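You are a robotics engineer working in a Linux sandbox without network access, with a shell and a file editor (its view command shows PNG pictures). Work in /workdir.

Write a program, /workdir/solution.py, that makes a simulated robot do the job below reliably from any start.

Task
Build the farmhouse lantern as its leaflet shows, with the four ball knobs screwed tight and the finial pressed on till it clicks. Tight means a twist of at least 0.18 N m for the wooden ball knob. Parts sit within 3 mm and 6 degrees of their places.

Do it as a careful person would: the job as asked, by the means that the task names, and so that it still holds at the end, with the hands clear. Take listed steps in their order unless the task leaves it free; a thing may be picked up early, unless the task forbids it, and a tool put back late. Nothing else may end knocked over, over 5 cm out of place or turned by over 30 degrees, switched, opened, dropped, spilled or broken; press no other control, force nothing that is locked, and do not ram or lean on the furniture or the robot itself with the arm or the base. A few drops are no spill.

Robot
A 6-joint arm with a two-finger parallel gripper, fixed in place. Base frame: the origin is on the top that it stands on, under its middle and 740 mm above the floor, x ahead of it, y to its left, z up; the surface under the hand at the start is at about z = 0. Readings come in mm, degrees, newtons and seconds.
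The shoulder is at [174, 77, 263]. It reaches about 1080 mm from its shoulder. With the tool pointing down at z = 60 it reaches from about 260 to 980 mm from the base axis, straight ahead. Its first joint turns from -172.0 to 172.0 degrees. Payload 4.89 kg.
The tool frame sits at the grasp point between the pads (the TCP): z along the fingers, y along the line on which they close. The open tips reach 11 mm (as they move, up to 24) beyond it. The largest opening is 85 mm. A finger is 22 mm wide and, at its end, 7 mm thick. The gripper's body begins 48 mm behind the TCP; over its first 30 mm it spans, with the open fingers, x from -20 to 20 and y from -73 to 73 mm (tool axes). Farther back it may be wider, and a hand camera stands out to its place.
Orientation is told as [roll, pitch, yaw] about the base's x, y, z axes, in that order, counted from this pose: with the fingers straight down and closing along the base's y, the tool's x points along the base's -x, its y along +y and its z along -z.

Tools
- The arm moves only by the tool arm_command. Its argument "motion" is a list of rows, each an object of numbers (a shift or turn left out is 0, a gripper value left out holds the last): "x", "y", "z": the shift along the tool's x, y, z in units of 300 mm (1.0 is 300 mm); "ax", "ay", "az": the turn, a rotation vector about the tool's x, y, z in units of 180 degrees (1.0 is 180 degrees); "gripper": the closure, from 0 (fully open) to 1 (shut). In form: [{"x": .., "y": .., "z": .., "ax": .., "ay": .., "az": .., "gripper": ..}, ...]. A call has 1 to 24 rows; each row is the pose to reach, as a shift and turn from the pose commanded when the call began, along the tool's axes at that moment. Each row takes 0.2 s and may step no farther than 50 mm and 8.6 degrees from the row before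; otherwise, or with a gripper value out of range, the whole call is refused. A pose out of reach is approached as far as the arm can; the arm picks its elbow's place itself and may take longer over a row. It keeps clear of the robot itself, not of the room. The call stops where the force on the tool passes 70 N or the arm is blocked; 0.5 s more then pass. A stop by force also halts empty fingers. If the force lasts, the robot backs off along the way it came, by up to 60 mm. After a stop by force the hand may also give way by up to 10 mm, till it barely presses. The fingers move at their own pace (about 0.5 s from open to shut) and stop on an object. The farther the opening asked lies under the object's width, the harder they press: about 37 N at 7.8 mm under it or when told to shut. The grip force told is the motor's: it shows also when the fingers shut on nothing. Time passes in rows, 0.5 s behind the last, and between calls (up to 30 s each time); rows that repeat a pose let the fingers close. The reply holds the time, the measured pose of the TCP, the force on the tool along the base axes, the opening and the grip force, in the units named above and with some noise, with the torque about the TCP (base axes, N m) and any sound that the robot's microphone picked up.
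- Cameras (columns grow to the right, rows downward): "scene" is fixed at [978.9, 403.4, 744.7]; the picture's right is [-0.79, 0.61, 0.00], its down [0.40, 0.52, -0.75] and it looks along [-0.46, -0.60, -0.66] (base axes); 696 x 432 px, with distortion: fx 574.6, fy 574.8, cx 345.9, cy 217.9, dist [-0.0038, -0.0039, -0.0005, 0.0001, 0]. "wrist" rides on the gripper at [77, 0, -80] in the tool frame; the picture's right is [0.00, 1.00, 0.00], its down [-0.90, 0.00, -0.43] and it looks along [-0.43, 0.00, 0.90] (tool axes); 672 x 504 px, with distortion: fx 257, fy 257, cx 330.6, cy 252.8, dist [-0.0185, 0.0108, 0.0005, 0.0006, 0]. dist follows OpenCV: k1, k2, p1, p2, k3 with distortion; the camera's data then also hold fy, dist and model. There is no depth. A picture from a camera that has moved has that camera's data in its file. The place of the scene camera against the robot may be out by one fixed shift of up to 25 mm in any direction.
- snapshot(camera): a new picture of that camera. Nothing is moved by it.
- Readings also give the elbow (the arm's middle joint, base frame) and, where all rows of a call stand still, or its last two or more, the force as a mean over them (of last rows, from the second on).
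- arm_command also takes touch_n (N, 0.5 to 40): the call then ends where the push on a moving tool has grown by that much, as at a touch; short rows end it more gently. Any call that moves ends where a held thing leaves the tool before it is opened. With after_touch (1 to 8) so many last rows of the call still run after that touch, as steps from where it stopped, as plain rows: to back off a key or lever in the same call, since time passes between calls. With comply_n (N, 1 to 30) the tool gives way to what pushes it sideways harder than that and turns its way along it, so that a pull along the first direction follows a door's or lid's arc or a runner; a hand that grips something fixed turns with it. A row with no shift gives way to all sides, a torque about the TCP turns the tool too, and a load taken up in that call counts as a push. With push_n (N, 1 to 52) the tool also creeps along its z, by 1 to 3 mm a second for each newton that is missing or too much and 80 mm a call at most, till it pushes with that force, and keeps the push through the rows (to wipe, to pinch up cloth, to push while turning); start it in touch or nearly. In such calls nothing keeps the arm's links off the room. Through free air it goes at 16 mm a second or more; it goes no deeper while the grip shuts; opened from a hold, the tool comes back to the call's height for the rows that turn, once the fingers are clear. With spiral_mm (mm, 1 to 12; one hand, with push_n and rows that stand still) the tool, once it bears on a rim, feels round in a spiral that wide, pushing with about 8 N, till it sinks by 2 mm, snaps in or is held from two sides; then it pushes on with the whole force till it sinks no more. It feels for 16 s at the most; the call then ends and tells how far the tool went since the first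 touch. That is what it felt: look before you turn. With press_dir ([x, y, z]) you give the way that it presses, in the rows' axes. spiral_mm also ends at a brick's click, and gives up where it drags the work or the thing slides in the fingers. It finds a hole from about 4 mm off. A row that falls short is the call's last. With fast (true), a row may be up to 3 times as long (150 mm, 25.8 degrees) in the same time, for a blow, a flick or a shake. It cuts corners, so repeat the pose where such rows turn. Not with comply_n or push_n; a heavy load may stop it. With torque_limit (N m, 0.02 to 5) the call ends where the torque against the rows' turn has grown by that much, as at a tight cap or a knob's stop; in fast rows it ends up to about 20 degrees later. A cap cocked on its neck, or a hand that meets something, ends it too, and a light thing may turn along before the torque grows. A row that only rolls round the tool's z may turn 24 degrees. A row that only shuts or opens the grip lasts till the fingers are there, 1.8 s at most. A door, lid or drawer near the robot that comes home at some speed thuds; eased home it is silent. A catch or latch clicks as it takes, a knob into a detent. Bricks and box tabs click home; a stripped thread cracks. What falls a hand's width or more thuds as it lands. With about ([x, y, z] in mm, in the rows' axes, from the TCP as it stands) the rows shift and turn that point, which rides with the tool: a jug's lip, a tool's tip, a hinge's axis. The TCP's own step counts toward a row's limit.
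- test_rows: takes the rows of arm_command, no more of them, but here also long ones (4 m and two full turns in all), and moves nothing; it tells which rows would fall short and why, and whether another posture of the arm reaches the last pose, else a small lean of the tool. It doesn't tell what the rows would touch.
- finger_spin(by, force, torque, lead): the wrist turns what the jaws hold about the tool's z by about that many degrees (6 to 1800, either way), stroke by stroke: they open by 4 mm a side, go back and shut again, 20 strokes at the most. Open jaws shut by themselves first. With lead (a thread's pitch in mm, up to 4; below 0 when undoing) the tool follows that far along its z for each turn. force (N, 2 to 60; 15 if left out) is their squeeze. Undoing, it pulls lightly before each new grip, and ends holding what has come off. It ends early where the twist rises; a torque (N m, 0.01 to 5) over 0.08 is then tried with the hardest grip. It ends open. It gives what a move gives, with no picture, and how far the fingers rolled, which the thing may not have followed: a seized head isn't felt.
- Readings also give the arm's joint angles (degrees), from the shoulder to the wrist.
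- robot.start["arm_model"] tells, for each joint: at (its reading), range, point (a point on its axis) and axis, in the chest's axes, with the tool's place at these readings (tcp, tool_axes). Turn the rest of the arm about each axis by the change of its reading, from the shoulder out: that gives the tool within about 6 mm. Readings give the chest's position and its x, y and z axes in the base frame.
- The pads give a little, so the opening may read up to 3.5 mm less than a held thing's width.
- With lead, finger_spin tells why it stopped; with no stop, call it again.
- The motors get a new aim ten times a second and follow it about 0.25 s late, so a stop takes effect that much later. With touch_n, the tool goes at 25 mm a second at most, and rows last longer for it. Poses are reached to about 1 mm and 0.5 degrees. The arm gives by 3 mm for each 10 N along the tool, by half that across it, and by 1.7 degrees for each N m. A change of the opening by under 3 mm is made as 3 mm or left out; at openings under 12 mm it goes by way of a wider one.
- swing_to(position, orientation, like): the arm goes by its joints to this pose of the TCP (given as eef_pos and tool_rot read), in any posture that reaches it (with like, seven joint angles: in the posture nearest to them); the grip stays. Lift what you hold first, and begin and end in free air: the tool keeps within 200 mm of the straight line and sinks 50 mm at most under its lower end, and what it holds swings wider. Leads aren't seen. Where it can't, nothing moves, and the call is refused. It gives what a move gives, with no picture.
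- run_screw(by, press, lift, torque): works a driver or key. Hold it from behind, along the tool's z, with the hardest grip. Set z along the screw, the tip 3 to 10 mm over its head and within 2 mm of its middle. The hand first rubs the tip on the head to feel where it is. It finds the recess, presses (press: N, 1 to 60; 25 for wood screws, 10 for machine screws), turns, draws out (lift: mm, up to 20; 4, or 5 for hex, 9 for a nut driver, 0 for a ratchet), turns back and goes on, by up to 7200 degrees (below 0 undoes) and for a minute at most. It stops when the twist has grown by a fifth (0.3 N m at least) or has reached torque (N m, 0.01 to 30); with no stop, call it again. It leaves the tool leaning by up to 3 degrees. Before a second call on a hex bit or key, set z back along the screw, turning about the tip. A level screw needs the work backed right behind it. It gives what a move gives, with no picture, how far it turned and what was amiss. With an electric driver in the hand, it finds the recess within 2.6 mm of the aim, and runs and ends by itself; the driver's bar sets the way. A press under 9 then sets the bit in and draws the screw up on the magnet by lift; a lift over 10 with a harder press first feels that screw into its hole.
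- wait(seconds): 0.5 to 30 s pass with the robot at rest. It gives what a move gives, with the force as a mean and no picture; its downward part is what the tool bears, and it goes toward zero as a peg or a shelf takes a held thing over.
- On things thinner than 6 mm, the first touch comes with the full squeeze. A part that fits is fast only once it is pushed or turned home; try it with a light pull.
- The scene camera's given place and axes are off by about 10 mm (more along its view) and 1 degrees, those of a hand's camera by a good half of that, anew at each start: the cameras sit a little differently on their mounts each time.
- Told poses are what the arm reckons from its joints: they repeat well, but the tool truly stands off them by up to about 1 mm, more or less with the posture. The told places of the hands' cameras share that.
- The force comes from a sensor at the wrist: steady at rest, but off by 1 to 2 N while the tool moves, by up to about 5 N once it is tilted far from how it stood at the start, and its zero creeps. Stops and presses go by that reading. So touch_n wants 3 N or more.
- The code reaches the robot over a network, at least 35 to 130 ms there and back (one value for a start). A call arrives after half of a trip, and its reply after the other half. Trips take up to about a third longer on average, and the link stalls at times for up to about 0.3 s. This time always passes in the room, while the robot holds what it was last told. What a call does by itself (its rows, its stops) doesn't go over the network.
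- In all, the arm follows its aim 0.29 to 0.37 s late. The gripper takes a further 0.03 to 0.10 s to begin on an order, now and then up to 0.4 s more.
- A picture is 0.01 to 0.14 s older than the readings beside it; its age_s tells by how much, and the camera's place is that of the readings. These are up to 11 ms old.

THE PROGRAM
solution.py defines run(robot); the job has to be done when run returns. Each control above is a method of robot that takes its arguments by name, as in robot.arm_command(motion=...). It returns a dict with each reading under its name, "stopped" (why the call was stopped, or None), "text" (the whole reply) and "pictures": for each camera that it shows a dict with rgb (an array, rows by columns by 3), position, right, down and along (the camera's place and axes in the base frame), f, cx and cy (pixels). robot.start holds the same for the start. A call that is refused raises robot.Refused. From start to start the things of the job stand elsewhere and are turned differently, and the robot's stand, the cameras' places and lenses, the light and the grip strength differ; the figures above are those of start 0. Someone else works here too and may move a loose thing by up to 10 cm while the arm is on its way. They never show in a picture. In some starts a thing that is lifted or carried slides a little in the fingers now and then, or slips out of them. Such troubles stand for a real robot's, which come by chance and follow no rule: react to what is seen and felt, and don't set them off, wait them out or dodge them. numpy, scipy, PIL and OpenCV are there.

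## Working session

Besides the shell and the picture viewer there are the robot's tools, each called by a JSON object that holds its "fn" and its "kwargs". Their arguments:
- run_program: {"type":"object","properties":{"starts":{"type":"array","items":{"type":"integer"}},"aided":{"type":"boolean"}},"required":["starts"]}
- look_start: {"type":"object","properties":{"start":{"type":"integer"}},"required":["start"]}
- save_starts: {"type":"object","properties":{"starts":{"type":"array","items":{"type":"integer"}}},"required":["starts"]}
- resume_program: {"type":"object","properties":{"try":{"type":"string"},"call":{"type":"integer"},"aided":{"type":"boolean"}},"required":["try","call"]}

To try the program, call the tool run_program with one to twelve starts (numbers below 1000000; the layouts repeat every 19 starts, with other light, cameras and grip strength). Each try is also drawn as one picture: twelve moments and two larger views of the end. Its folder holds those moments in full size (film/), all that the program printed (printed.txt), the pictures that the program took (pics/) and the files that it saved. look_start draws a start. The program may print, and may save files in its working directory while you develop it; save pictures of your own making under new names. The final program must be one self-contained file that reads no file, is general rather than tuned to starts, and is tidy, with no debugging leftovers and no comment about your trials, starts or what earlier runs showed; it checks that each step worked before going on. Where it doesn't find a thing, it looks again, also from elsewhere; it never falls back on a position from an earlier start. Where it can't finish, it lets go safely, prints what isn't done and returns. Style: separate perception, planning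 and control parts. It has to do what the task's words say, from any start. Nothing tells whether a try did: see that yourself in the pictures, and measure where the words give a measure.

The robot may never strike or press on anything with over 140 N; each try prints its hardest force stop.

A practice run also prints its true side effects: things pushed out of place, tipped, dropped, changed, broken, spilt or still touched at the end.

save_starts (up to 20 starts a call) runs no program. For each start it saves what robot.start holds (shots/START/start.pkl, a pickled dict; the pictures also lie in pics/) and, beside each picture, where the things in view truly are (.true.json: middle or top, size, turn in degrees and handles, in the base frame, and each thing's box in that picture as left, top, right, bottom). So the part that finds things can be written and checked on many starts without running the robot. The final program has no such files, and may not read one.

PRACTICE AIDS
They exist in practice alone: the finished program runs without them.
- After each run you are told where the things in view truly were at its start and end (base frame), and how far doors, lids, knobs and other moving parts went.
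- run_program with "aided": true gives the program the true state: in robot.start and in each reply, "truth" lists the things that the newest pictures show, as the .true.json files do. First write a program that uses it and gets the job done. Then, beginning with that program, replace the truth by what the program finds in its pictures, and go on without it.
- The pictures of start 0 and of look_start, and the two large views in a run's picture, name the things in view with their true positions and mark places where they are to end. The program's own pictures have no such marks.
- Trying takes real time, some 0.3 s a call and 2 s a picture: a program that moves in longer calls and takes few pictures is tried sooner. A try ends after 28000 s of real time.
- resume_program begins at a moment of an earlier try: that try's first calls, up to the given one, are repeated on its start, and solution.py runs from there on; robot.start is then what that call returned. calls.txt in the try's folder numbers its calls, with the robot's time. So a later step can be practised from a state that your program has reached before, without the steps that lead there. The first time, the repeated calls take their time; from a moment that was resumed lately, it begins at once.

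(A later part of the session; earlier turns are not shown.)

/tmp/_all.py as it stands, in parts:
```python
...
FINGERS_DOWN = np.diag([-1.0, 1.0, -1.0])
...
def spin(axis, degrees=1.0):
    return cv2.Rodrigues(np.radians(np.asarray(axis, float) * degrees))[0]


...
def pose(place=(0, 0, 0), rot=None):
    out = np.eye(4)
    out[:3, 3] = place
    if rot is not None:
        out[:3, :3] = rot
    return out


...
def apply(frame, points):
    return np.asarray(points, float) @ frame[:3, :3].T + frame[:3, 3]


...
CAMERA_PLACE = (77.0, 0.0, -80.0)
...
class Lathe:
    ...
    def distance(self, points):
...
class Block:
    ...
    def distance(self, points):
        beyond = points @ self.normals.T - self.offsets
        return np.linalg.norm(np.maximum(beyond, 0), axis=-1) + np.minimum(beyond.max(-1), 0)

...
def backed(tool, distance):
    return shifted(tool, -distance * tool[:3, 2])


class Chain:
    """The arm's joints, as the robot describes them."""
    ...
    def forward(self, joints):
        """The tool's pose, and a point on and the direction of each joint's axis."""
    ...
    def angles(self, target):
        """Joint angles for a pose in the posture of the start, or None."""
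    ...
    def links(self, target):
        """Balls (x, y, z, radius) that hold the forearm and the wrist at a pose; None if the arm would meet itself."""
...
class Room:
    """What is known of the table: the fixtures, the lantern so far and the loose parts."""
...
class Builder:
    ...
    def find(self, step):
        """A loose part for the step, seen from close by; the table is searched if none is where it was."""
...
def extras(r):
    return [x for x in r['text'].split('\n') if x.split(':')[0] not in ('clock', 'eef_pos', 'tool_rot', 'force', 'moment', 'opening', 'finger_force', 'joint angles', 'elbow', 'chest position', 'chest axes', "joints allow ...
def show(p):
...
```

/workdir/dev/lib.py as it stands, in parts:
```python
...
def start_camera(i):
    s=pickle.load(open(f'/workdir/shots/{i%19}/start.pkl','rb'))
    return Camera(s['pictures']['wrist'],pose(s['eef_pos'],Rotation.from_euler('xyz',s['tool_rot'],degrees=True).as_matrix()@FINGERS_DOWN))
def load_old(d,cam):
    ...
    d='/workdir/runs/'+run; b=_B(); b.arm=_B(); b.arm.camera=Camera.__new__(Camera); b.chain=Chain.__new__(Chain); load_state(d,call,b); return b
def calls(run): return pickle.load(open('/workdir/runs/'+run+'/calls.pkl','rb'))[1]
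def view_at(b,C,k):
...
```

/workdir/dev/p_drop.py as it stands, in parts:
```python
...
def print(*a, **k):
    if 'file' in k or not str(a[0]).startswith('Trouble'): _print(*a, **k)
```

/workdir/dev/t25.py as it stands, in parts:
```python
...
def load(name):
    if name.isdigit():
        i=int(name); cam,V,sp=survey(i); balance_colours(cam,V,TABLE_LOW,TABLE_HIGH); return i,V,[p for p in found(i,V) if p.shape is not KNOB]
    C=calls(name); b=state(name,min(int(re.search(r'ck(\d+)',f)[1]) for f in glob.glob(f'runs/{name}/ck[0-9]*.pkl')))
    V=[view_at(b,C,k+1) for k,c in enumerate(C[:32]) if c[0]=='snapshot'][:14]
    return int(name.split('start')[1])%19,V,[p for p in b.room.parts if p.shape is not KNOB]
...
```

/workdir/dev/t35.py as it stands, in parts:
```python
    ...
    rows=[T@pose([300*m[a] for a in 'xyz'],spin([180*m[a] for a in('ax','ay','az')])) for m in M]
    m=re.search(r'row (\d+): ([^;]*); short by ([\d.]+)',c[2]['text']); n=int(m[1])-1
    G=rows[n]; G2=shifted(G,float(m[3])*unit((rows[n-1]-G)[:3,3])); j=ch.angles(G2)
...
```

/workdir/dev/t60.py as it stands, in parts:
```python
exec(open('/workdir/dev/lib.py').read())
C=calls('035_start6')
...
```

```bash
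cd /workdir; ls -d runs/*_start{11,30,49,68,87,106}; sed -n '/^\[453\] examine/,/^\[500\]/p' runs/028_start87/log.txt | cut -c1-250 | head -50; cat runs/033_start106/printed.txt
```

```text
runs/007_start11
runs/019_start11
runs/020_start11
runs/021_start30
runs/023_start49
runs/024_start68
runs/028_start87
runs/033_start106
runs/035_start11
[453] examine rail [ 173.1 -119.4   14.1] tilt 7.0 hd 88.9 sc 0.85 -> rail [ 173.9 -119.    13.8] tilt 7.3 hd 88.9 sc 0.75 2
[453] tow True rail [ 173.9 -119.    13.8] tilt 7.3 hd 88.9 sc 0.75 [179.57 -69.21  42.44] [-0.6   0.22 -0.77] [86.6 50.   0. ] rail [232.2 -59.3   7. ] tilt 0.0 hd 54.7 sc 0.00
[454] test would fall short: row 18 (row 18: the arm would meet the robot's body; short by 34.0 mm and 0.0 degrees; no clear posture reaches the last pose from here) [179.57 -69.21  42.44]
[454] TROUBLE a pose is out of the robot's reach
[455] rows 2 85.3 {} [234.4 -58.5 133.3] err [ 0.08 -0.09  0.11  0.05 -0.09  0.1 ] F [0.0, 1.2, -0.6] op 85.1 None 
[456] rows 6 None {} [250.5 -41.8 195.4] err [-0.37 -0.01 -0.19  0.05 -0.09  0.1 ] F [0.5, 1.2, -1.0] op 85.1 None 
[458] rows 14 85.3 {} [ 381.5 -251.1  367.6] err [ 0.83 -0.34 -0.7  -0.12  0.19 -0.11] F [0.2, 0.5, 0.3] op 85.1 None 
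[461] rows 8 85.3 {} [ 380.5 -409.1  316.3] err [-0.17  0.36 -0.44  0.1   0.03  0.12] F [-0.3, 0.1, 0.5] op 85.1 None 
[464] rows 7 85.3 {} [ 493.2 -363.2  316.9] err [ 0.31 -0.23  0.16 -0.16 -0.15 -0.34] F [-0.5, 0.2, -0.7] op 85.1 None 
[467] rows 7 85.3 {} [ 538.9 -250.9  317.3] err [-0.47 -0.14  0.56  0.01  0.11 -0.16] F [-0.2, 0.7, -1.3] op 85.1 None 
[468] lantern base [ 380.7 -250.8   98.3] tilt 0.2 hd 1.0 sc 0.80 -> base [ 380.5 -251.6   97.9] tilt 0.2 hd 0.9 sc 0.72 4
[470] rows 16 85.3 {} [ 208.4 -154.8  152.2] err [-1.   -0.26  0.27 -0.01  0.14  0.05] F [-0.1, 0.2, -0.2] op 85.1 None 
[473] rows 10 85.3 {} [234.9 -58.4 132.7] err [-0.05 -0.51 -0.02 -0.09 -0.08  0.07] F [0.0, 0.8, -0.5] op 85.1 None 
[474] examine rail [ 173.9 -119.    13.8] tilt 7.3 hd 88.9 sc 0.75 -> rail [ 173.8 -118.9   13.7] tilt 7.2 hd 89.0 sc 0.79 2
[474] tow True rail [ 173.8 -118.9   13.7] tilt 7.2 hd 89.0 sc 0.79 [178.76 -71.15  42.44] [-0.6   0.22 -0.77] [86.6 50.   0. ] rail [232.2 -59.3   7. ] tilt 0.0 hd 54.7 sc 0.00
[476] rows 13 5.0 {} [220.7 -86.2  96.1] err [-0.34  0.34  0.04 -0.02  0.06  0.15] F [-0.7, 0.6, -0.5] op 6.1 None 
[477] rows 3 None {} [193.8 -76.8  61.3] err [-0.06 -0.16 -0.29 -0.1   0.02  0.19] F [-0.3, 0.5, -1.3] op 6.1 None 
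[478] rows 15 None {'touch_n': 3} [179.3 -71.6  40.4] err [ 0.54 -0.45  2.96 -0.02  0.06  0.15] F [0.0, 0.5, -1.0] op 6.1 stopped in row 15: the force on the tool changed by as much as was asked; the commanded pose now lies on the row's line, as far 
[479] rows 3 None {} [179.3 -71.7  40.4] err [ 0.   -0.1   0.7  -0.07 -0.05  0.05] F [0.0, 0.6, -1.5] op 6.1 None 
[480] rows 22 None {'touch_n': 12} [255.2 -27.5  40. ] err [-0.31  0.1   0.3  -0.   -0.    0.1 ] F [-2.2, -1.0, 2.6] op 5.5 None 
[481] rows 4 None {'touch_n': 12} [265.7 -21.2  40.3] err [-0.2  0.4  0.6 -0.   0.  -0. ] F [-0.6, 1.1, -1.1] op 6.1 None 
[482] rows 7 None {} [308.  -36.5 105.1] err [-0.23  0.26 -0.33 -0.02 -0.13  0.05] F [-1.2, 0.3, -1.3] op 6.1 None 
[484] rows 12 85.3 {} [ 203.  -160.9  197.6] err [ 0.03  0.02  0.26 -0.07  0.15  0.03] F [0.4, 0.1, 0.2] op 85.1 None 
[487] rows 8 85.3 {} [274.1 -89.1 197.5] err [-0.7  -0.01  0.16 -0.09 -0.05 -0.09] F [-0.3, 0.5, -0.2] op 85.1 None 
[490] rows 7 85.3 {} [290.6  -1.7 170.6] err [ 0.35  0.11  0.71  0.1  -0.26  0.15] F [0.2, 0.1, -0.2] op 85.1 None 
[493] rows 19 85.3 {} [326.5 -89.2 169.5] err [ 0.09 -0.11 -0.39 -0.05  0.3   0.  ] F [-0.6, 1.0, -0.9] op 85.1 None 
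[494] examine rail [232.2 -59.3   7. ] tilt 0.0 hd 54.7 sc 0.79 -> rail [232.9 -62.3   6.9] tilt 0.8 hd 58.2 sc 0.79 4
[494] look about [202.97 -89.09   0.  ] []
[496] rows 6 85.3 {} [283.6 -62.3 144.7] err [ 0.43  0.04 -0.31  0.01  0.21 -0.12] F [0.1, 0.6, -0.9] op 85.1 None 
[499] rows 13 85.3 {} [ 232.9 -112.5  145. ] err [ 0.    0.12 -0.01  0.14 -0.22 -0.05] F [-0.7, 0.3, 0.5] op 85.1 None 
[500] examine rail [232.9 -62.3   6.9] tilt 0.8 hd 58.2 sc 0.79 -> rail [232.3 -62.3   7. ] tilt 0.9 hd 58.2 sc 0.82 2
Trouble with part 14: a pose is out of the robot's reach.
The lantern is built.
```

```bash
cd /workdir; export OMP_NUM_THREADS=1 OPENBLAS_NUM_THREADS=1; cat > dev/t61.py <<'E'
# collects poses refused for self-collision and poses reached
exec(open('/workdir/dev/lib.py').read())
bad=[];good=[]
for d in sorted(glob.glob('/workdir/runs/0[23]*_start*')):
    if not os.path.exists(d+'/calls.pkl'): continue
    try: st,C=pickle.load(open(d+'/calls.pkl','rb'))
    except Exception as e: print(d,e); continue
    tool=None
    for k,c in enumerate(C):
        if not c: continue
        n,a,r=c
        if n=='test_rows' and "robot's body" in r['text'] and tool is not None:
            row=int(re.search(r'row (\d+)',r['text'])[1]); m=a['motion'][row-1]
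            T=tool@pose(np.array([m['x'],m['y'],m['z']])*300,spin(np.array([m['ax'],m['ay'],m['az']])*180))
            bad.append((d[14:],k+1,T,op,r['text'],row==len(a['motion'])))
        if 'eef_pos' in r:
            tool=pose(r['eef_pos'],Rotation.from_euler('xyz',r['tool_rot'],degrees=True).as_matrix()@FINGERS_DOWN); op=r['opening']
            if "robot's body" in r['text']: bad.append((d[14:],k+1,tool,op,'EDGE '+r['text'][r['text'].find('out of'):][:150],True))
            else: good.append((tool,op,r['joint angles']))
    del C
pickle.dump((bad,good),open('/workdir/dev/selfcol2.pkl','wb')); print(len(bad),len(good))
E
time python dev/t61.py
```

```text
59 41487
real	0m16.506s
user	0m4.120s
sys	0m2.749s
```

```bash
cd /workdir; export OMP_NUM_THREADS=1 OPENBLAS_NUM_THREADS=1; cat > dev/t62.py <<'E'
exec(open('/workdir/dev/lib.py').read())
bad,good=pickle.load(open('/workdir/dev/selfcol2.pkl','rb'))
ch=Chain(pickle.load(open('/workdir/shots/0/start.pkl','rb')))
def feats(T):
    j=ch.angles(T)
    if j is None: return None
    P=ch.forward(j)[1]
    ax=[Room.PLATE.distance(backed(T,b)[:3,3][None],300)[0] for b in (0,30,60,100,150)]
    cam=Room.PLATE.distance(apply(T,CAMERA_PLACE)[None],300)[0]
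    return j,P,ax,cam
seen=set()
for run,k,T,op,text,last in bad:
    key=(run,tuple((T[:3,3]/3).round()),tuple((T[:3,0]*5).round()))
    if key in seen: continue
    seen.add(key)
    f=feats(T)
    if f is None: print(run,k,'no ik');continue
    j,P,ax,cam=f
    print(run[:11],k,T[:3,3].round().astype(int),'op',int(op),'j',j.round().astype(int),'plate',np.round(ax).astype(int),int(cam),'w1z,w2z',int(P[3][2]),int(P[4][2]),'ok' if ch.links(T) is not None else 'NO','short',re.search(r'short by ([\d.]+)',text)[1],'E' if text[0]=='E' else '')
J=np.array([g[2] for g in good]); print('j4 range',J[:,4].min(),J[:,4].max())
for g in sorted(good,key=lambda g:-g[2][4])[:400:25]:
    P=feats(g[0])[1]; print(g[2],g[0][:3,3].round(),int(P[3][2]),int(P[4][2]))
E
python dev/t62.py
```

```text
021_start19 435 [  78 -269   42] op 85 j [ -98   18  153  165  109 -125] plate [ 51  55  66  93 135] 118 w1z,w2z 279 279 ok short 16.0 
021_start19 457 [  55 -279   43] op 85 j [-103   19  154  169  109 -130] plate [ 61  65  75 100 140] 126 w1z,w2z 277 277 ok short 10.0 
022_start13 193 [ 165 -411  155] op 34 j [-105    1  144  156   73  156] plate [212 218 228 246 275] 306 w1z,w2z 364 364 ok short 12.0 
022_start14 254 [ 106 -271   99] op 85 j [-98  -1 155 152 102 -83] plate [ 60  79 104 139 186] 128 w1z,w2z 337 337 ok short 9.0 
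022_start14 410 [ 218 -169   39] op 85 j [-87  12 154 142  86  -2] plate [ 66  65  68  86 122] 91 w1z,w2z 299 299 ok short 45.0 
022_start14 431 [ 220 -144   40] op 85 j [-79  11 154 141  91   9] plate [ 68  71  78  99 135] 104 w1z,w2z 300 300 ok short 29.0 
022_start14 452 [ 218 -147   37] op 85 j [-86  16 149 130  87  -1] plate [ 66  65  67  81 111] 97 w1z,w2z 292 292 ok short 52.0 
022_start14 473 [ 220 -119   39] op 85 j [-76  10 157 142  92  12] plate [ 68  72  79 100 137] 105 w1z,w2z 300 300 ok short 25.0 
022_start14 494 [ 220 -189   37] op 85 j [-86  13 151 141  87  -1] plate [ 68  67  70  88 126] 93 w1z,w2z 298 298 ok short 41.0 
022_start14 515 [ 217 -122   37] op 85 j [-84  15 152 132  88   2] plate [ 65  65  68  83 112] 99 w1z,w2z 291 291 ok short 49.0 
022_start14 536 [ 220 -172   37] op 85 j [-84  18 145 127  88   2] plate [ 68  68  71  86 122] 101 w1z,w2z 292 292 ok short 46.0 
022_start14 557 [ 218 -102   38] op 85 j [-78  15 152 131  90  11] plate [ 66  70  76  93 123] 110 w1z,w2z 291 292 ok short 34.0 
023_start49 561 [181 -69  42] op 85 j [-52  16 155 135 110  20] plate [ 29  47  67 101 148] 88 w1z,w2z 285 285 ok short 29.0 
023_start52 256 [ 108 -271   99] op 84 j [-98  -1 154 152 102 -83] plate [ 60  80 104 140 186] 128 w1z,w2z 338 338 ok short 7.0 
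023_start52 407 [ 220 -168   39] op 85 j [-85  12 154 142  87   0] plate [ 68  67  71  90 125] 95 w1z,w2z 299 299 ok short 42.0 
023_start52 408 [ 218 -143   42] op 85 j [-85   9 157 142  87   1] plate [ 66  66  70  90 126] 96 w1z,w2z 303 303 ok short 40.0 
023_start52 409 [ 218 -147   38] op 85 j [-85  16 149 129  87   0] plate [ 66  66  69  83 113] 99 w1z,w2z 293 293 ok short 50.0 
024_start68 802 [180 -69  42] op 85 j [-52  16 155 135 110  19] plate [ 28  46  66 101 147] 88 w1z,w2z 285 285 ok short 49.0 
024_start71 300 [ 108 -270   98] op 85 j [-98  -1 154 152 102 -83] plate [ 60  79 103 139 185] 128 w1z,w2z 337 337 ok short 9.0 
024_start71 462 [ 220 -168   39] op 85 j [-85  12 154 142  87   0] plate [ 68  68  71  89 125] 95 w1z,w2z 299 299 ok short 42.0 
024_start71 463 [ 219 -146   38] op 85 j [-85  16 149 129  87   0] plate [ 67  67  69  83 113] 98 w1z,w2z 293 293 ok short 50.0 
027_start76 394 [  79 -272   41] op 85 j [ -97   19  153  166  109 -127] plate [ 54  59  68  94 134] 121 w1z,w2z 277 277 ok short 16.0 
028_start87 454 [180 -69  42] op 85 j [-52  16 155 135 110  19] plate [ 28  46  67 101 147] 88 w1z,w2z 285 285 ok short 34.0 
028_start90 257 [ 107 -270   98] op 84 j [-98  -1 155 152 102 -83] plate [ 59  78 103 138 185] 127 w1z,w2z 337 337 ok short 9.0 
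028_start90 374 [ 219 -168   38] op 85 j [-86  12 154 142  87  -1] plate [ 67  66  69  88 123] 93 w1z,w2z 299 299 ok short 45.0 
028_start90 375 [ 221 -143   40] op 85 j [-79  11 154 141  91   9] plate [ 69  72  79 100 135] 105 w1z,w2z 300 300 ok short 29.0 
028_start90 376 [ 220 -188   38] op 85 j [-86  13 151 140  87  -1] plate [ 68  67  70  89 127] 94 w1z,w2z 299 299 ok short 41.0 
028_start90 377 [ 218 -146   38] op 85 j [-86  16 149 129  87  -1] plate [ 66  66  67  81 111] 97 w1z,w2z 292 292 ok short 52.0 
028_start90 378 [ 219 -171   38] op 85 j [-86  18 145 127  87  -1] plate [ 67  67  69  83 118] 98 w1z,w2z 292 292 ok short 50.0 
028_start90 379 [ 223 -184   39] op 85 j [-78  12 156 155  93  10] plate [ 71  74  82 105 144] 98 w1z,w2z 296 296 ok short 16.0 
028_start90 380 [ 219 -121   39] op 85 j [-80  15 150 129  90   9] plate [ 67  70  75  92 122] 109 w1z,w2z 293 293 ok short 38.0 
028_start90 381 [ 218 -101   39] op 85 j [-79  14 153 131  90   9] plate [ 66  69  74  91 121] 108 w1z,w2z 292 293 ok short 39.0 
028_start95 350 [  83 -279   39] op 85 j [-100   20  157  178  105 -129] plate [ 61  62  68  92 132] 117 w1z,w2z 271 271 ok short 26.0 
032_start13 337 [ 193 -341  154] op 34 j [-105   -5  144  134   71  154] plate [154 169 188 216 256] 259 w1z,w2z 390 390 ok short 8.0 
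034_start1 680 [ 293 -159  197] op 85 j [-75 -45 160 130  78 -31] plate [190 205 222 250 287] 189 w1z,w2z 400 400 NO short 8.0 
034_start13 269 [ 165 -411  155] op 34 j [-105    1  144  156   73  156] plate [211 218 228 246 275] 306 w1z,w2z 364 364 ok short 11.0 
035_start0 620 [  83 -280   40] op 84 j [-100   19  156  176  105 -128] plate [ 62  63  70  93 133] 119 w1z,w2z 272 272 ok short 25.0 
035_start11 879 [179 -69  43] op 85 j [-52  16 155 135 110  19] plate [ 27  45  66 100 147] 87 w1z,w2z 285 285 ok short 49.0 
035_start12 2001 [318 -54 197] op 85 j [-65 -41 153 105  71 -38] plate [209 222 238 263 298] 210 w1z,w2z 437 437 ok short 5.0 
035_start12 2200 [318 -54 197] op 85 j [-65 -41 153 105  71 -19] plate [209 222 238 263 298] 224 w1z,w2z 437 437 ok short 10.0 
035_start12 2394 [318 -54 198] op 85 j [-65 -41 153 105  71 -27] plate [209 222 238 263 298] 218 w1z,w2z 437 437 ok short 13.0 
035_start14 502 [ 219 -144   38] op 85 j [-81  11 155 142  90   6] plate [ 67  69  74  94 129] 99 w1z,w2z 298 298 ok short 38.0 
035_start14 503 [ 220 -169   38] op 85 j [-82  13 152 141  90   6] plate [ 68  70  75  95 130] 100 w1z,w2z 299 299 ok short 37.0 
035_start14 504 [ 219 -147   37] op 85 j [-82  17 147 128  89   5] plate [ 67  69  73  88 118] 104 w1z,w2z 291 291 ok short 50.0 
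035_start14 505 [ 222 -189   38] op 85 j [-82  14 149 139  90   5] plate [ 70  71  76  96 134] 101 w1z,w2z 299 299 ok short 29.0 
035_start14 506 [ 221 -185   40] op 85 j [-81  11 157 155  91   6] plate [ 69  71  78 101 140] 94 w1z,w2z 297 297 NO short 26.0 
035_start14 507 [ 218 -122   37] op 85 j [-82  16 151 130  89   5] plate [ 66  68  71  87 116] 103 w1z,w2z 291 291 ok short 51.0 
035_start14 508 [ 219 -150   35] op 85 j [-83  25 140 116  89   4] plate [ 67  69  72  81 110] 104 w1z,w2z 271 271 ok short 53.0 
035_start6 471 [ 486 -387   68] op 34 j [-69  52 134 234  59 -25] plate [360 335 311 297 265] 264 w1z,w2z 132 132 ok short 9.0 E
j4 range 44.5 234.5
[-69.1, 52.5, 0.0, 134.0, 234.5, 58.8, -25.1] [ 486. -387.   67.] 132 132
[-64.2, 33.8, 0.0, 151.7, 224.9, 66.5, -26.0] [ 449. -275.  118.] 225 225
[-77.9, 40.0, 0.0, 144.8, 213.8, 61.3, 139.6] [ 395. -369.   61.] 198 198
[-98.0, 37.4, 0.0, 146.8, 199.0, 57.7, -63.6] [ 268. -412.   38.] 209 209
[-68.6, 43.0, 0.0, 131.2, 193.6, 49.7, 28.5] [ 507. -346.   43.] 183 183
[3.9, 21.0, 0.0, 146.5, 193.0, 116.1, 122.9] [478.  56. 124.] 276 276
[-31.9, 22.2, 0.0, 130.6, 188.2, 97.4, 55.5] [ 590. -209.  170.] 307 307
[-31.6, 22.0, 0.0, 130.4, 187.5, 98.0, 55.5] [ 590. -208.  170.] 309 309
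[-98.1, 14.2, 0.0, 156.2, 186.8, 107.7, -133.7] [  73. -336.   96.] 288 288
[-34.4, 66.2, 0.0, 73.6, 184.4, 99.1, 9.2] [ 841. -418.   35.] 135 135
[-21.2, 23.5, 0.0, 125.1, 182.8, 77.8, 148.9] [677. -40. 179.] 318 318
[-104.8, 19.7, 0.0, 152.1, 182.4, 56.5, -71.5] [ 233. -392.   95.] 275 275
[2.5, 5.7, 0.0, 149.2, 181.1, 115.6, 149.5] [453.  47. 179.] 330 330
[-41.9, 50.5, 0.0, 94.9, 180.1, 97.5, 11.0] [ 701. -438.   71.] 210 210
[-85.4, 6.1, 0.0, 148.4, 179.7, 116.7, -27.8] [ 117. -393.  179.] 332 332
[-11.9, 60.8, 0.0, 80.6, 179.4, 114.3, 27.6] [ 879. -138.   52.] 163 163
```

```bash
cd /workdir; cat src/12_kit.py; sed -n '/^def resting/,/^$/p;/^def tidied/,/^$/p;/^def finger_blocks/,/^$/p;/^def tip_reach/,/^$/p' src/*.py; grep -E "DROP|roof" runs/035_start5/log.txt | tail -12 | cut -c1-200 | head -30
```

```text
ROD_OFFSET, ROD_TOP, SLAB_TOP, STUD_TOP, BORE = 50.0, 178.0, 22.0, 29.0, 3.65
LEDGE = 158.0                 # where the thinner, threaded end of a rod begins
CUP_FLOOR, ROOF_PLATE, ROOF_SEAT = 12.5, 8.0, 48.0
WAX, FLAME = 69.6, 75.0       # heights of the candle's rim and of its flame's middle
ROD_PLACES = [(x * ROD_OFFSET, y * ROD_OFFSET) for x, y in ((1, 1), (-1, 1), (-1, -1), (1, -1))]

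BASE = Shape("base",
             [Block((149.7, 149.7), 4, SLAB_TOP, spacing=5),
              Lathe([(0, SLAB_TOP), (3.9, SLAB_TOP), (3.9, STUD_TOP - 1), (2.9, STUD_TOP), (0, STUD_TOP)])]
             + [Lathe([(0, SLAB_TOP), (2.8, SLAB_TOP), (2.8, ROD_TOP - 1), (2, ROD_TOP), (0, ROD_TOP)], at, 4)
                for at in ROD_PLACES], [], ROD_TOP, 107, (-0.5, -0.02, -0.05))
CUP = Shape("cup", [Lathe([(0, 0), (28.8, 0), (28.8, 21.5), (25.7, 21.5), (25.7, CUP_FLOOR), (0, CUP_FLOOR)])],
            [Bore((0, 0, CUP_FLOOR), 25.5, 1)], 22, 30, (0.1, -0.02, -0.03))
CANDLE = Shape("candle", [Lathe([(0, 0), (24.9, 0), (24.9, WAX), (20.2, WAX), (19, 66), (0, 66)], spacing=3),
                          Lathe([(0, 66), (1.5, 68), (3.3, 73), (0, 84)])], [], 84, 25, (0.25, 0.03, 0.09))
RAIL = Shape("rail", [Block((127.8, 23.8), 0, 13.9)],
             [Bore((x, 0, z), BORE, up) for x in (-ROD_OFFSET, ROD_OFFSET) for z, up in ((0, -1), (13.9, 1))],
             14, 66, (-0.4, 0.27, 0.27))
SPINDLE = Shape("spindle",
                [Lathe([(0, 0), (12, 0), (12, 12), (9.5, 15), (12, 20), (12, 60), (9.5, 65), (12, 68), (12, 80), (0, 80)])],
                [Bore((0, 0, 0), 3.45, -1), Bore((0, 0, 80), 3.45, 1)], 80, 12, (0.25, 0.0, 0.0))
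ROOF = Shape("roof",
             [Block((133.8, 133.8), 0, ROOF_PLATE), Block((70, 70), ROOF_PLATE, 26, (32, 32), spacing=9),
              Block((32, 32), 26, ROOF_SEAT), Lathe([(0, ROOF_SEAT), (2.8, ROOF_SEAT), (2.8, 55), (2, 56), (0, 56)])],
             [Bore((*at, ROOF_PLATE), BORE, 1) for at in ROD_PLACES], 56, 95, (-1.4, -0.02, -0.06))
KNOB = Shape("knob", [Lathe([(0, 0), (9.9, 0), (9.9, 2.5), (13.9, 8), (13.9, 20.3), (9.2, 25.9), (5.6, 29.5), (0, 29.5)])],
             [Bore((0, 0, 0), 3.15, -1)], 30, 14, (0.1, 0.1, 0.17), contrast=0.02)
FINIAL = Shape("finial", [Lathe([(0, 0), (11, 0), (11, 12), (7, 16), (10.5, 22.5), (9.7, 25.5), (0.5, 42.4), (0, 42.4)])],
               [Bore((0, 0, 0), 3.1, -1)], 42, 11, (0.25, 0.0, 0.0))
KIT = {BASE: 1, ROOF: 1, RAIL: 8, CANDLE: 1, CUP: 1, SPINDLE: 4, FINIAL: 1, KNOB: 4}

FLOORS = (0.0, 9.0)               # the table's top and the mat's
TABLE_TONE, MAT_TONE, FLAME_TONE = (0.04, 0.10, 0.165), (0.1, 0.0, 0.0), (0.1, 0.13, 0.32)
STANDING = 22.0                   # a part that is tilted less counts as standing


@dataclass(eq=False)
class Rest:
    """A way in which a shape can lie on a level floor."""
    shape: Shape
    roll: float               # about the shape's x axis, from upright
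    lift: float               # of its middle over the floor
    mark: float               # height of its plainest outline
    width: float              # of its narrow side, seen from above
    yaws: tuple = (0,)

    def part(self, place, floor, yaw):
        rot = spin(EZ, yaw) @ spin(EX, self.roll)
        return Part(self.shape, pose(np.array([*place, floor + self.lift]) - rot[:, 2] * self.shape.height / 2, rot))


RESTS = [Rest(BASE, 0, 89, SLAB_TOP, 150, range(0, 90, 3)),
         Rest(ROOF, 0, 28, ROOF_PLATE, 134, range(0, 90, 3)),
         Rest(RAIL, 0, 7, 14, 24, range(0, 180, 4)),
         Rest(RAIL, 90, 12, 24, 14, range(0, 180, 4)),
         Rest(CANDLE, 0, 42, 70, 50),
         Rest(CANDLE, 90, 25, 25, 50, range(0, 360, 12)),
         Rest(CUP, 0, 11, 21, 58),
         Rest(SPINDLE, 0, 40, 80, 24),
         Rest(SPINDLE, 90, 12, 12, 24, range(0, 180, 9)),
         Rest(FINIAL, 90, 11, 11, 22, range(0, 360, 15)),
         Rest(FINIAL, 0, 21, 12, 22),
         Rest(KNOB, 0, 15, 14, 28),
         Rest(KNOB, 90, 14, 14, 28, range(0, 360, 30))]


@dataclass
class Grip:
    """How a part is taken."""
    width: float
    tips: float               # height of the finger tips over its foot, when it stands
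    turns: range              # the hand's possible turns about its axis
    waist: float = None       # where along its axis it is taken, when it lies


ROUND = range(0, 360, 15)
GRIPS = {CUP: Grip(57.6, 6, ROUND, 14), CANDLE: Grip(50, 44, ROUND, 40), SPINDLE: Grip(24, 63, ROUND, 45),
         KNOB: Grip(28, 10, ROUND, 16), FINIAL: Grip(22, 4, ROUND, 13.5),
         RAIL: Grip(24, 3, range(0, 360, 180)), ROOF: Grip(32, 29, range(0, 360, 90))}


@dataclass
class Step:
    """One part of the lantern, with its seat in the base's frame."""
    shape: Shape
    seat: np.ndarray
    entry: float              # height of its foot where it meets what guides it
    view_from: tuple          # where it is held, from there and in the hand's axes, to look at both

    @property
    def rise(self):
        return self.entry - self.seat[2, 3]

    @property
    def pin(self):
        """For a part that goes on the roof: the pin that takes it, in the base's frame."""
        profile = [(0, 0), (2.8, 0), (2.8, self.rise - 1), (2, self.rise), (0, self.rise)]
        return Part(Shape("pin", [Lathe(profile, spacing=1.0)], [], self.rise, 3, BASE.tone), self.seat)


def leaflet_steps():
    def rails(height, turn):
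        return [Step(RAIL, pose(rot=spin(EZ, turn)) @ pose((0, side * ROD_OFFSET, height)), ROD_TOP, (0, 28, -22))
                for side in (1, -1)]

    spindles = SLAB_TOP + 2 * RAIL.height
    upper = spindles + SPINDLE.height
    roof = upper + 2 * RAIL.height
    return [Step(CUP, pose((0, 0, SLAB_TOP)), STUD_TOP, (0, 0, -75)),
            Step(CANDLE, pose((0, 0, SLAB_TOP + CUP_FLOOR)), SLAB_TOP + CUP.height, (0, 0, -55)),
            *rails(SLAB_TOP, 0), *rails(SLAB_TOP + RAIL.height, 90),
            *(Step(SPINDLE, pose((*place, spindles)), ROD_TOP, (0, 0, -45)) for place in ROD_PLACES),
            *rails(upper, 90), *rails(upper + RAIL.height, 0),
            Step(ROOF, pose((0, 0, roof)), ROD_TOP, (-40, 0, -22)),
            *(Step(KNOB, pose((*place, roof + ROOF_PLATE)), ROD_TOP, (0, 0, -32)) for place in ROD_PLACES),
            Step(FINIAL, pose((0, 0, roof + ROOF_SEAT)), roof + ROOF.height, (0, 0, -28))]
def tip_reach(opening):
    """How far the finger tips stand out beyond the TCP."""
    return np.sqrt(57.0 ** 2 - (opening / 2 - 4.5) ** 2) - 32.0

def finger_blocks(opening):
    """Corner points of convex blocks that hold the fingers and the palm, in the tool's frame."""
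    inner, tip = opening / 2, tip_reach(opening)
    knuckle = np.interp(opening, [0, 25, 85], [-68, -72, -95])
    outlines = [(11.5, [(inner, tip), (inner + 8, tip), (inner + 12, tip - 8), (inner + 13, tip - 39), (inner, tip - 39)]),
                (15.0, [(inner, tip - 38), (inner + 14, tip - 37), (inner + 33, tip - 47), (inner + 30, tip - 58),
                        (inner, tip - 58)]),
                (20.0, [(inner, tip - 55), (inner + 14, tip - 50), (20, -90), (5, -85)]),
                (15.0, [(inner + 16, tip - 50), (inner + 33, tip - 47), (71, knuckle), (50, knuckle)])]
    blocks = [np.array([(x, side * y, z) for y, z in outline for x in (-half, half)])
              for half, outline in outlines for side in (-1, 1)]
    blocks.append(np.vstack([box_corners((-16, -20, -48), (16, 20, -56)), box_corners((-21, -42, -75), (21, 42, -95))]))
    return blocks

def resting(shape, rot, place):
    """A part so turned, with its middle over a place and its lowest point at the place's height."""
    frame = pose(-rot[:, 2] * shape.height / 2 * (1, 1, 0), rot)
    return Part(shape, shifted(frame, place - apply(frame, shape.surface)[:, 2].min() * EZ))

def tidied(part):
    """The same part in a plainer frame: right way up where both ends are alike; if round, square or with y level."""
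    if part.shape in (RAIL, SPINDLE) and part.axis[2] < 0:
        part = Part(part.shape, part.pose @ pose((0, 0, part.shape.height), spin(EX, 180)), part.score)
    if part.shape in GRIPS and GRIPS[part.shape].turns is ROUND:
        square = np.radians(part.tilt) * part.shape.radius < 3.5 and np.radians(part.tilt) * part.shape.height < 8
        rot = np.eye(3) if square else spin(EZ, heading(part.axis)) @ spin(EY, part.tilt)
        part = part.turned(rot @ part.pose[:3, :3].T, part.middle)
    return part

def resting_candidates(views, low, high, wanted, known):
    chart = Chart(views, low, high, known)
    for rest in RESTS:
        for guess in chart.matches(rest, wanted[rest.shape] + 3) if wanted.get(rest.shape) else ():
            if not any(overlaps(guess, other) for other in known):
                near = best_views(guess, views)
                part = fit(guess, near, stiffness(5.0, (5.0, 5.0, 8.0)), (6, 4, 2, 2), known)
                part.score *= likelihood(part, near, known)
                yield part

[813] examine roof [ 404.2 -331.8   67.6] tilt 106.1 hd 61.8 sc 0.57 -> roof [ 404.3 -331.7   67.9] tilt 106.0 hd 61.7 sc 0.55 3
[813] TROUBLE the hand can't get at the roof
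[836] examine roof [ 404.3 -331.7   67.9] tilt 106.0 hd 61.7 sc 0.55 -> roof [ 404.4 -331.9   67.8] tilt 106.0 hd 61.7 sc 0.57 3
[836] TROUBLE the hand can't get at the roof
[859] examine roof [ 404.4 -331.9   67.8] tilt 106.0 hd 61.7 sc 0.57 -> roof [ 404.3 -332.    67.6] tilt 106.1 hd 61.6 sc 0.52 3
[859] TROUBLE the hand can't get at the roof
[882] examine roof [ 404.3 -332.    67.6] tilt 106.1 hd 61.6 sc 0.52 -> roof [ 404.2 -332.    67.7] tilt 106.0 hd 61.7 sc 0.57 3
[882] TROUBLE the hand can't get at the roof
[905] examine roof [ 404.2 -332.    67.7] tilt 106.0 hd 61.7 sc 0.57 -> roof [ 404.3 -331.8   67.5] tilt 106.1 hd 61.8 sc 0.58 3
[905] TROUBLE the hand can't get at the roof
[928] examine roof [ 404.3 -331.8   67.5] tilt 106.1 hd 61.8 sc 0.58 -> roof [ 404.2 -331.7   67.5] tilt 106.0 hd 61.8 sc 0.56 3
[928] TROUBLE the hand can't get at the roof
```

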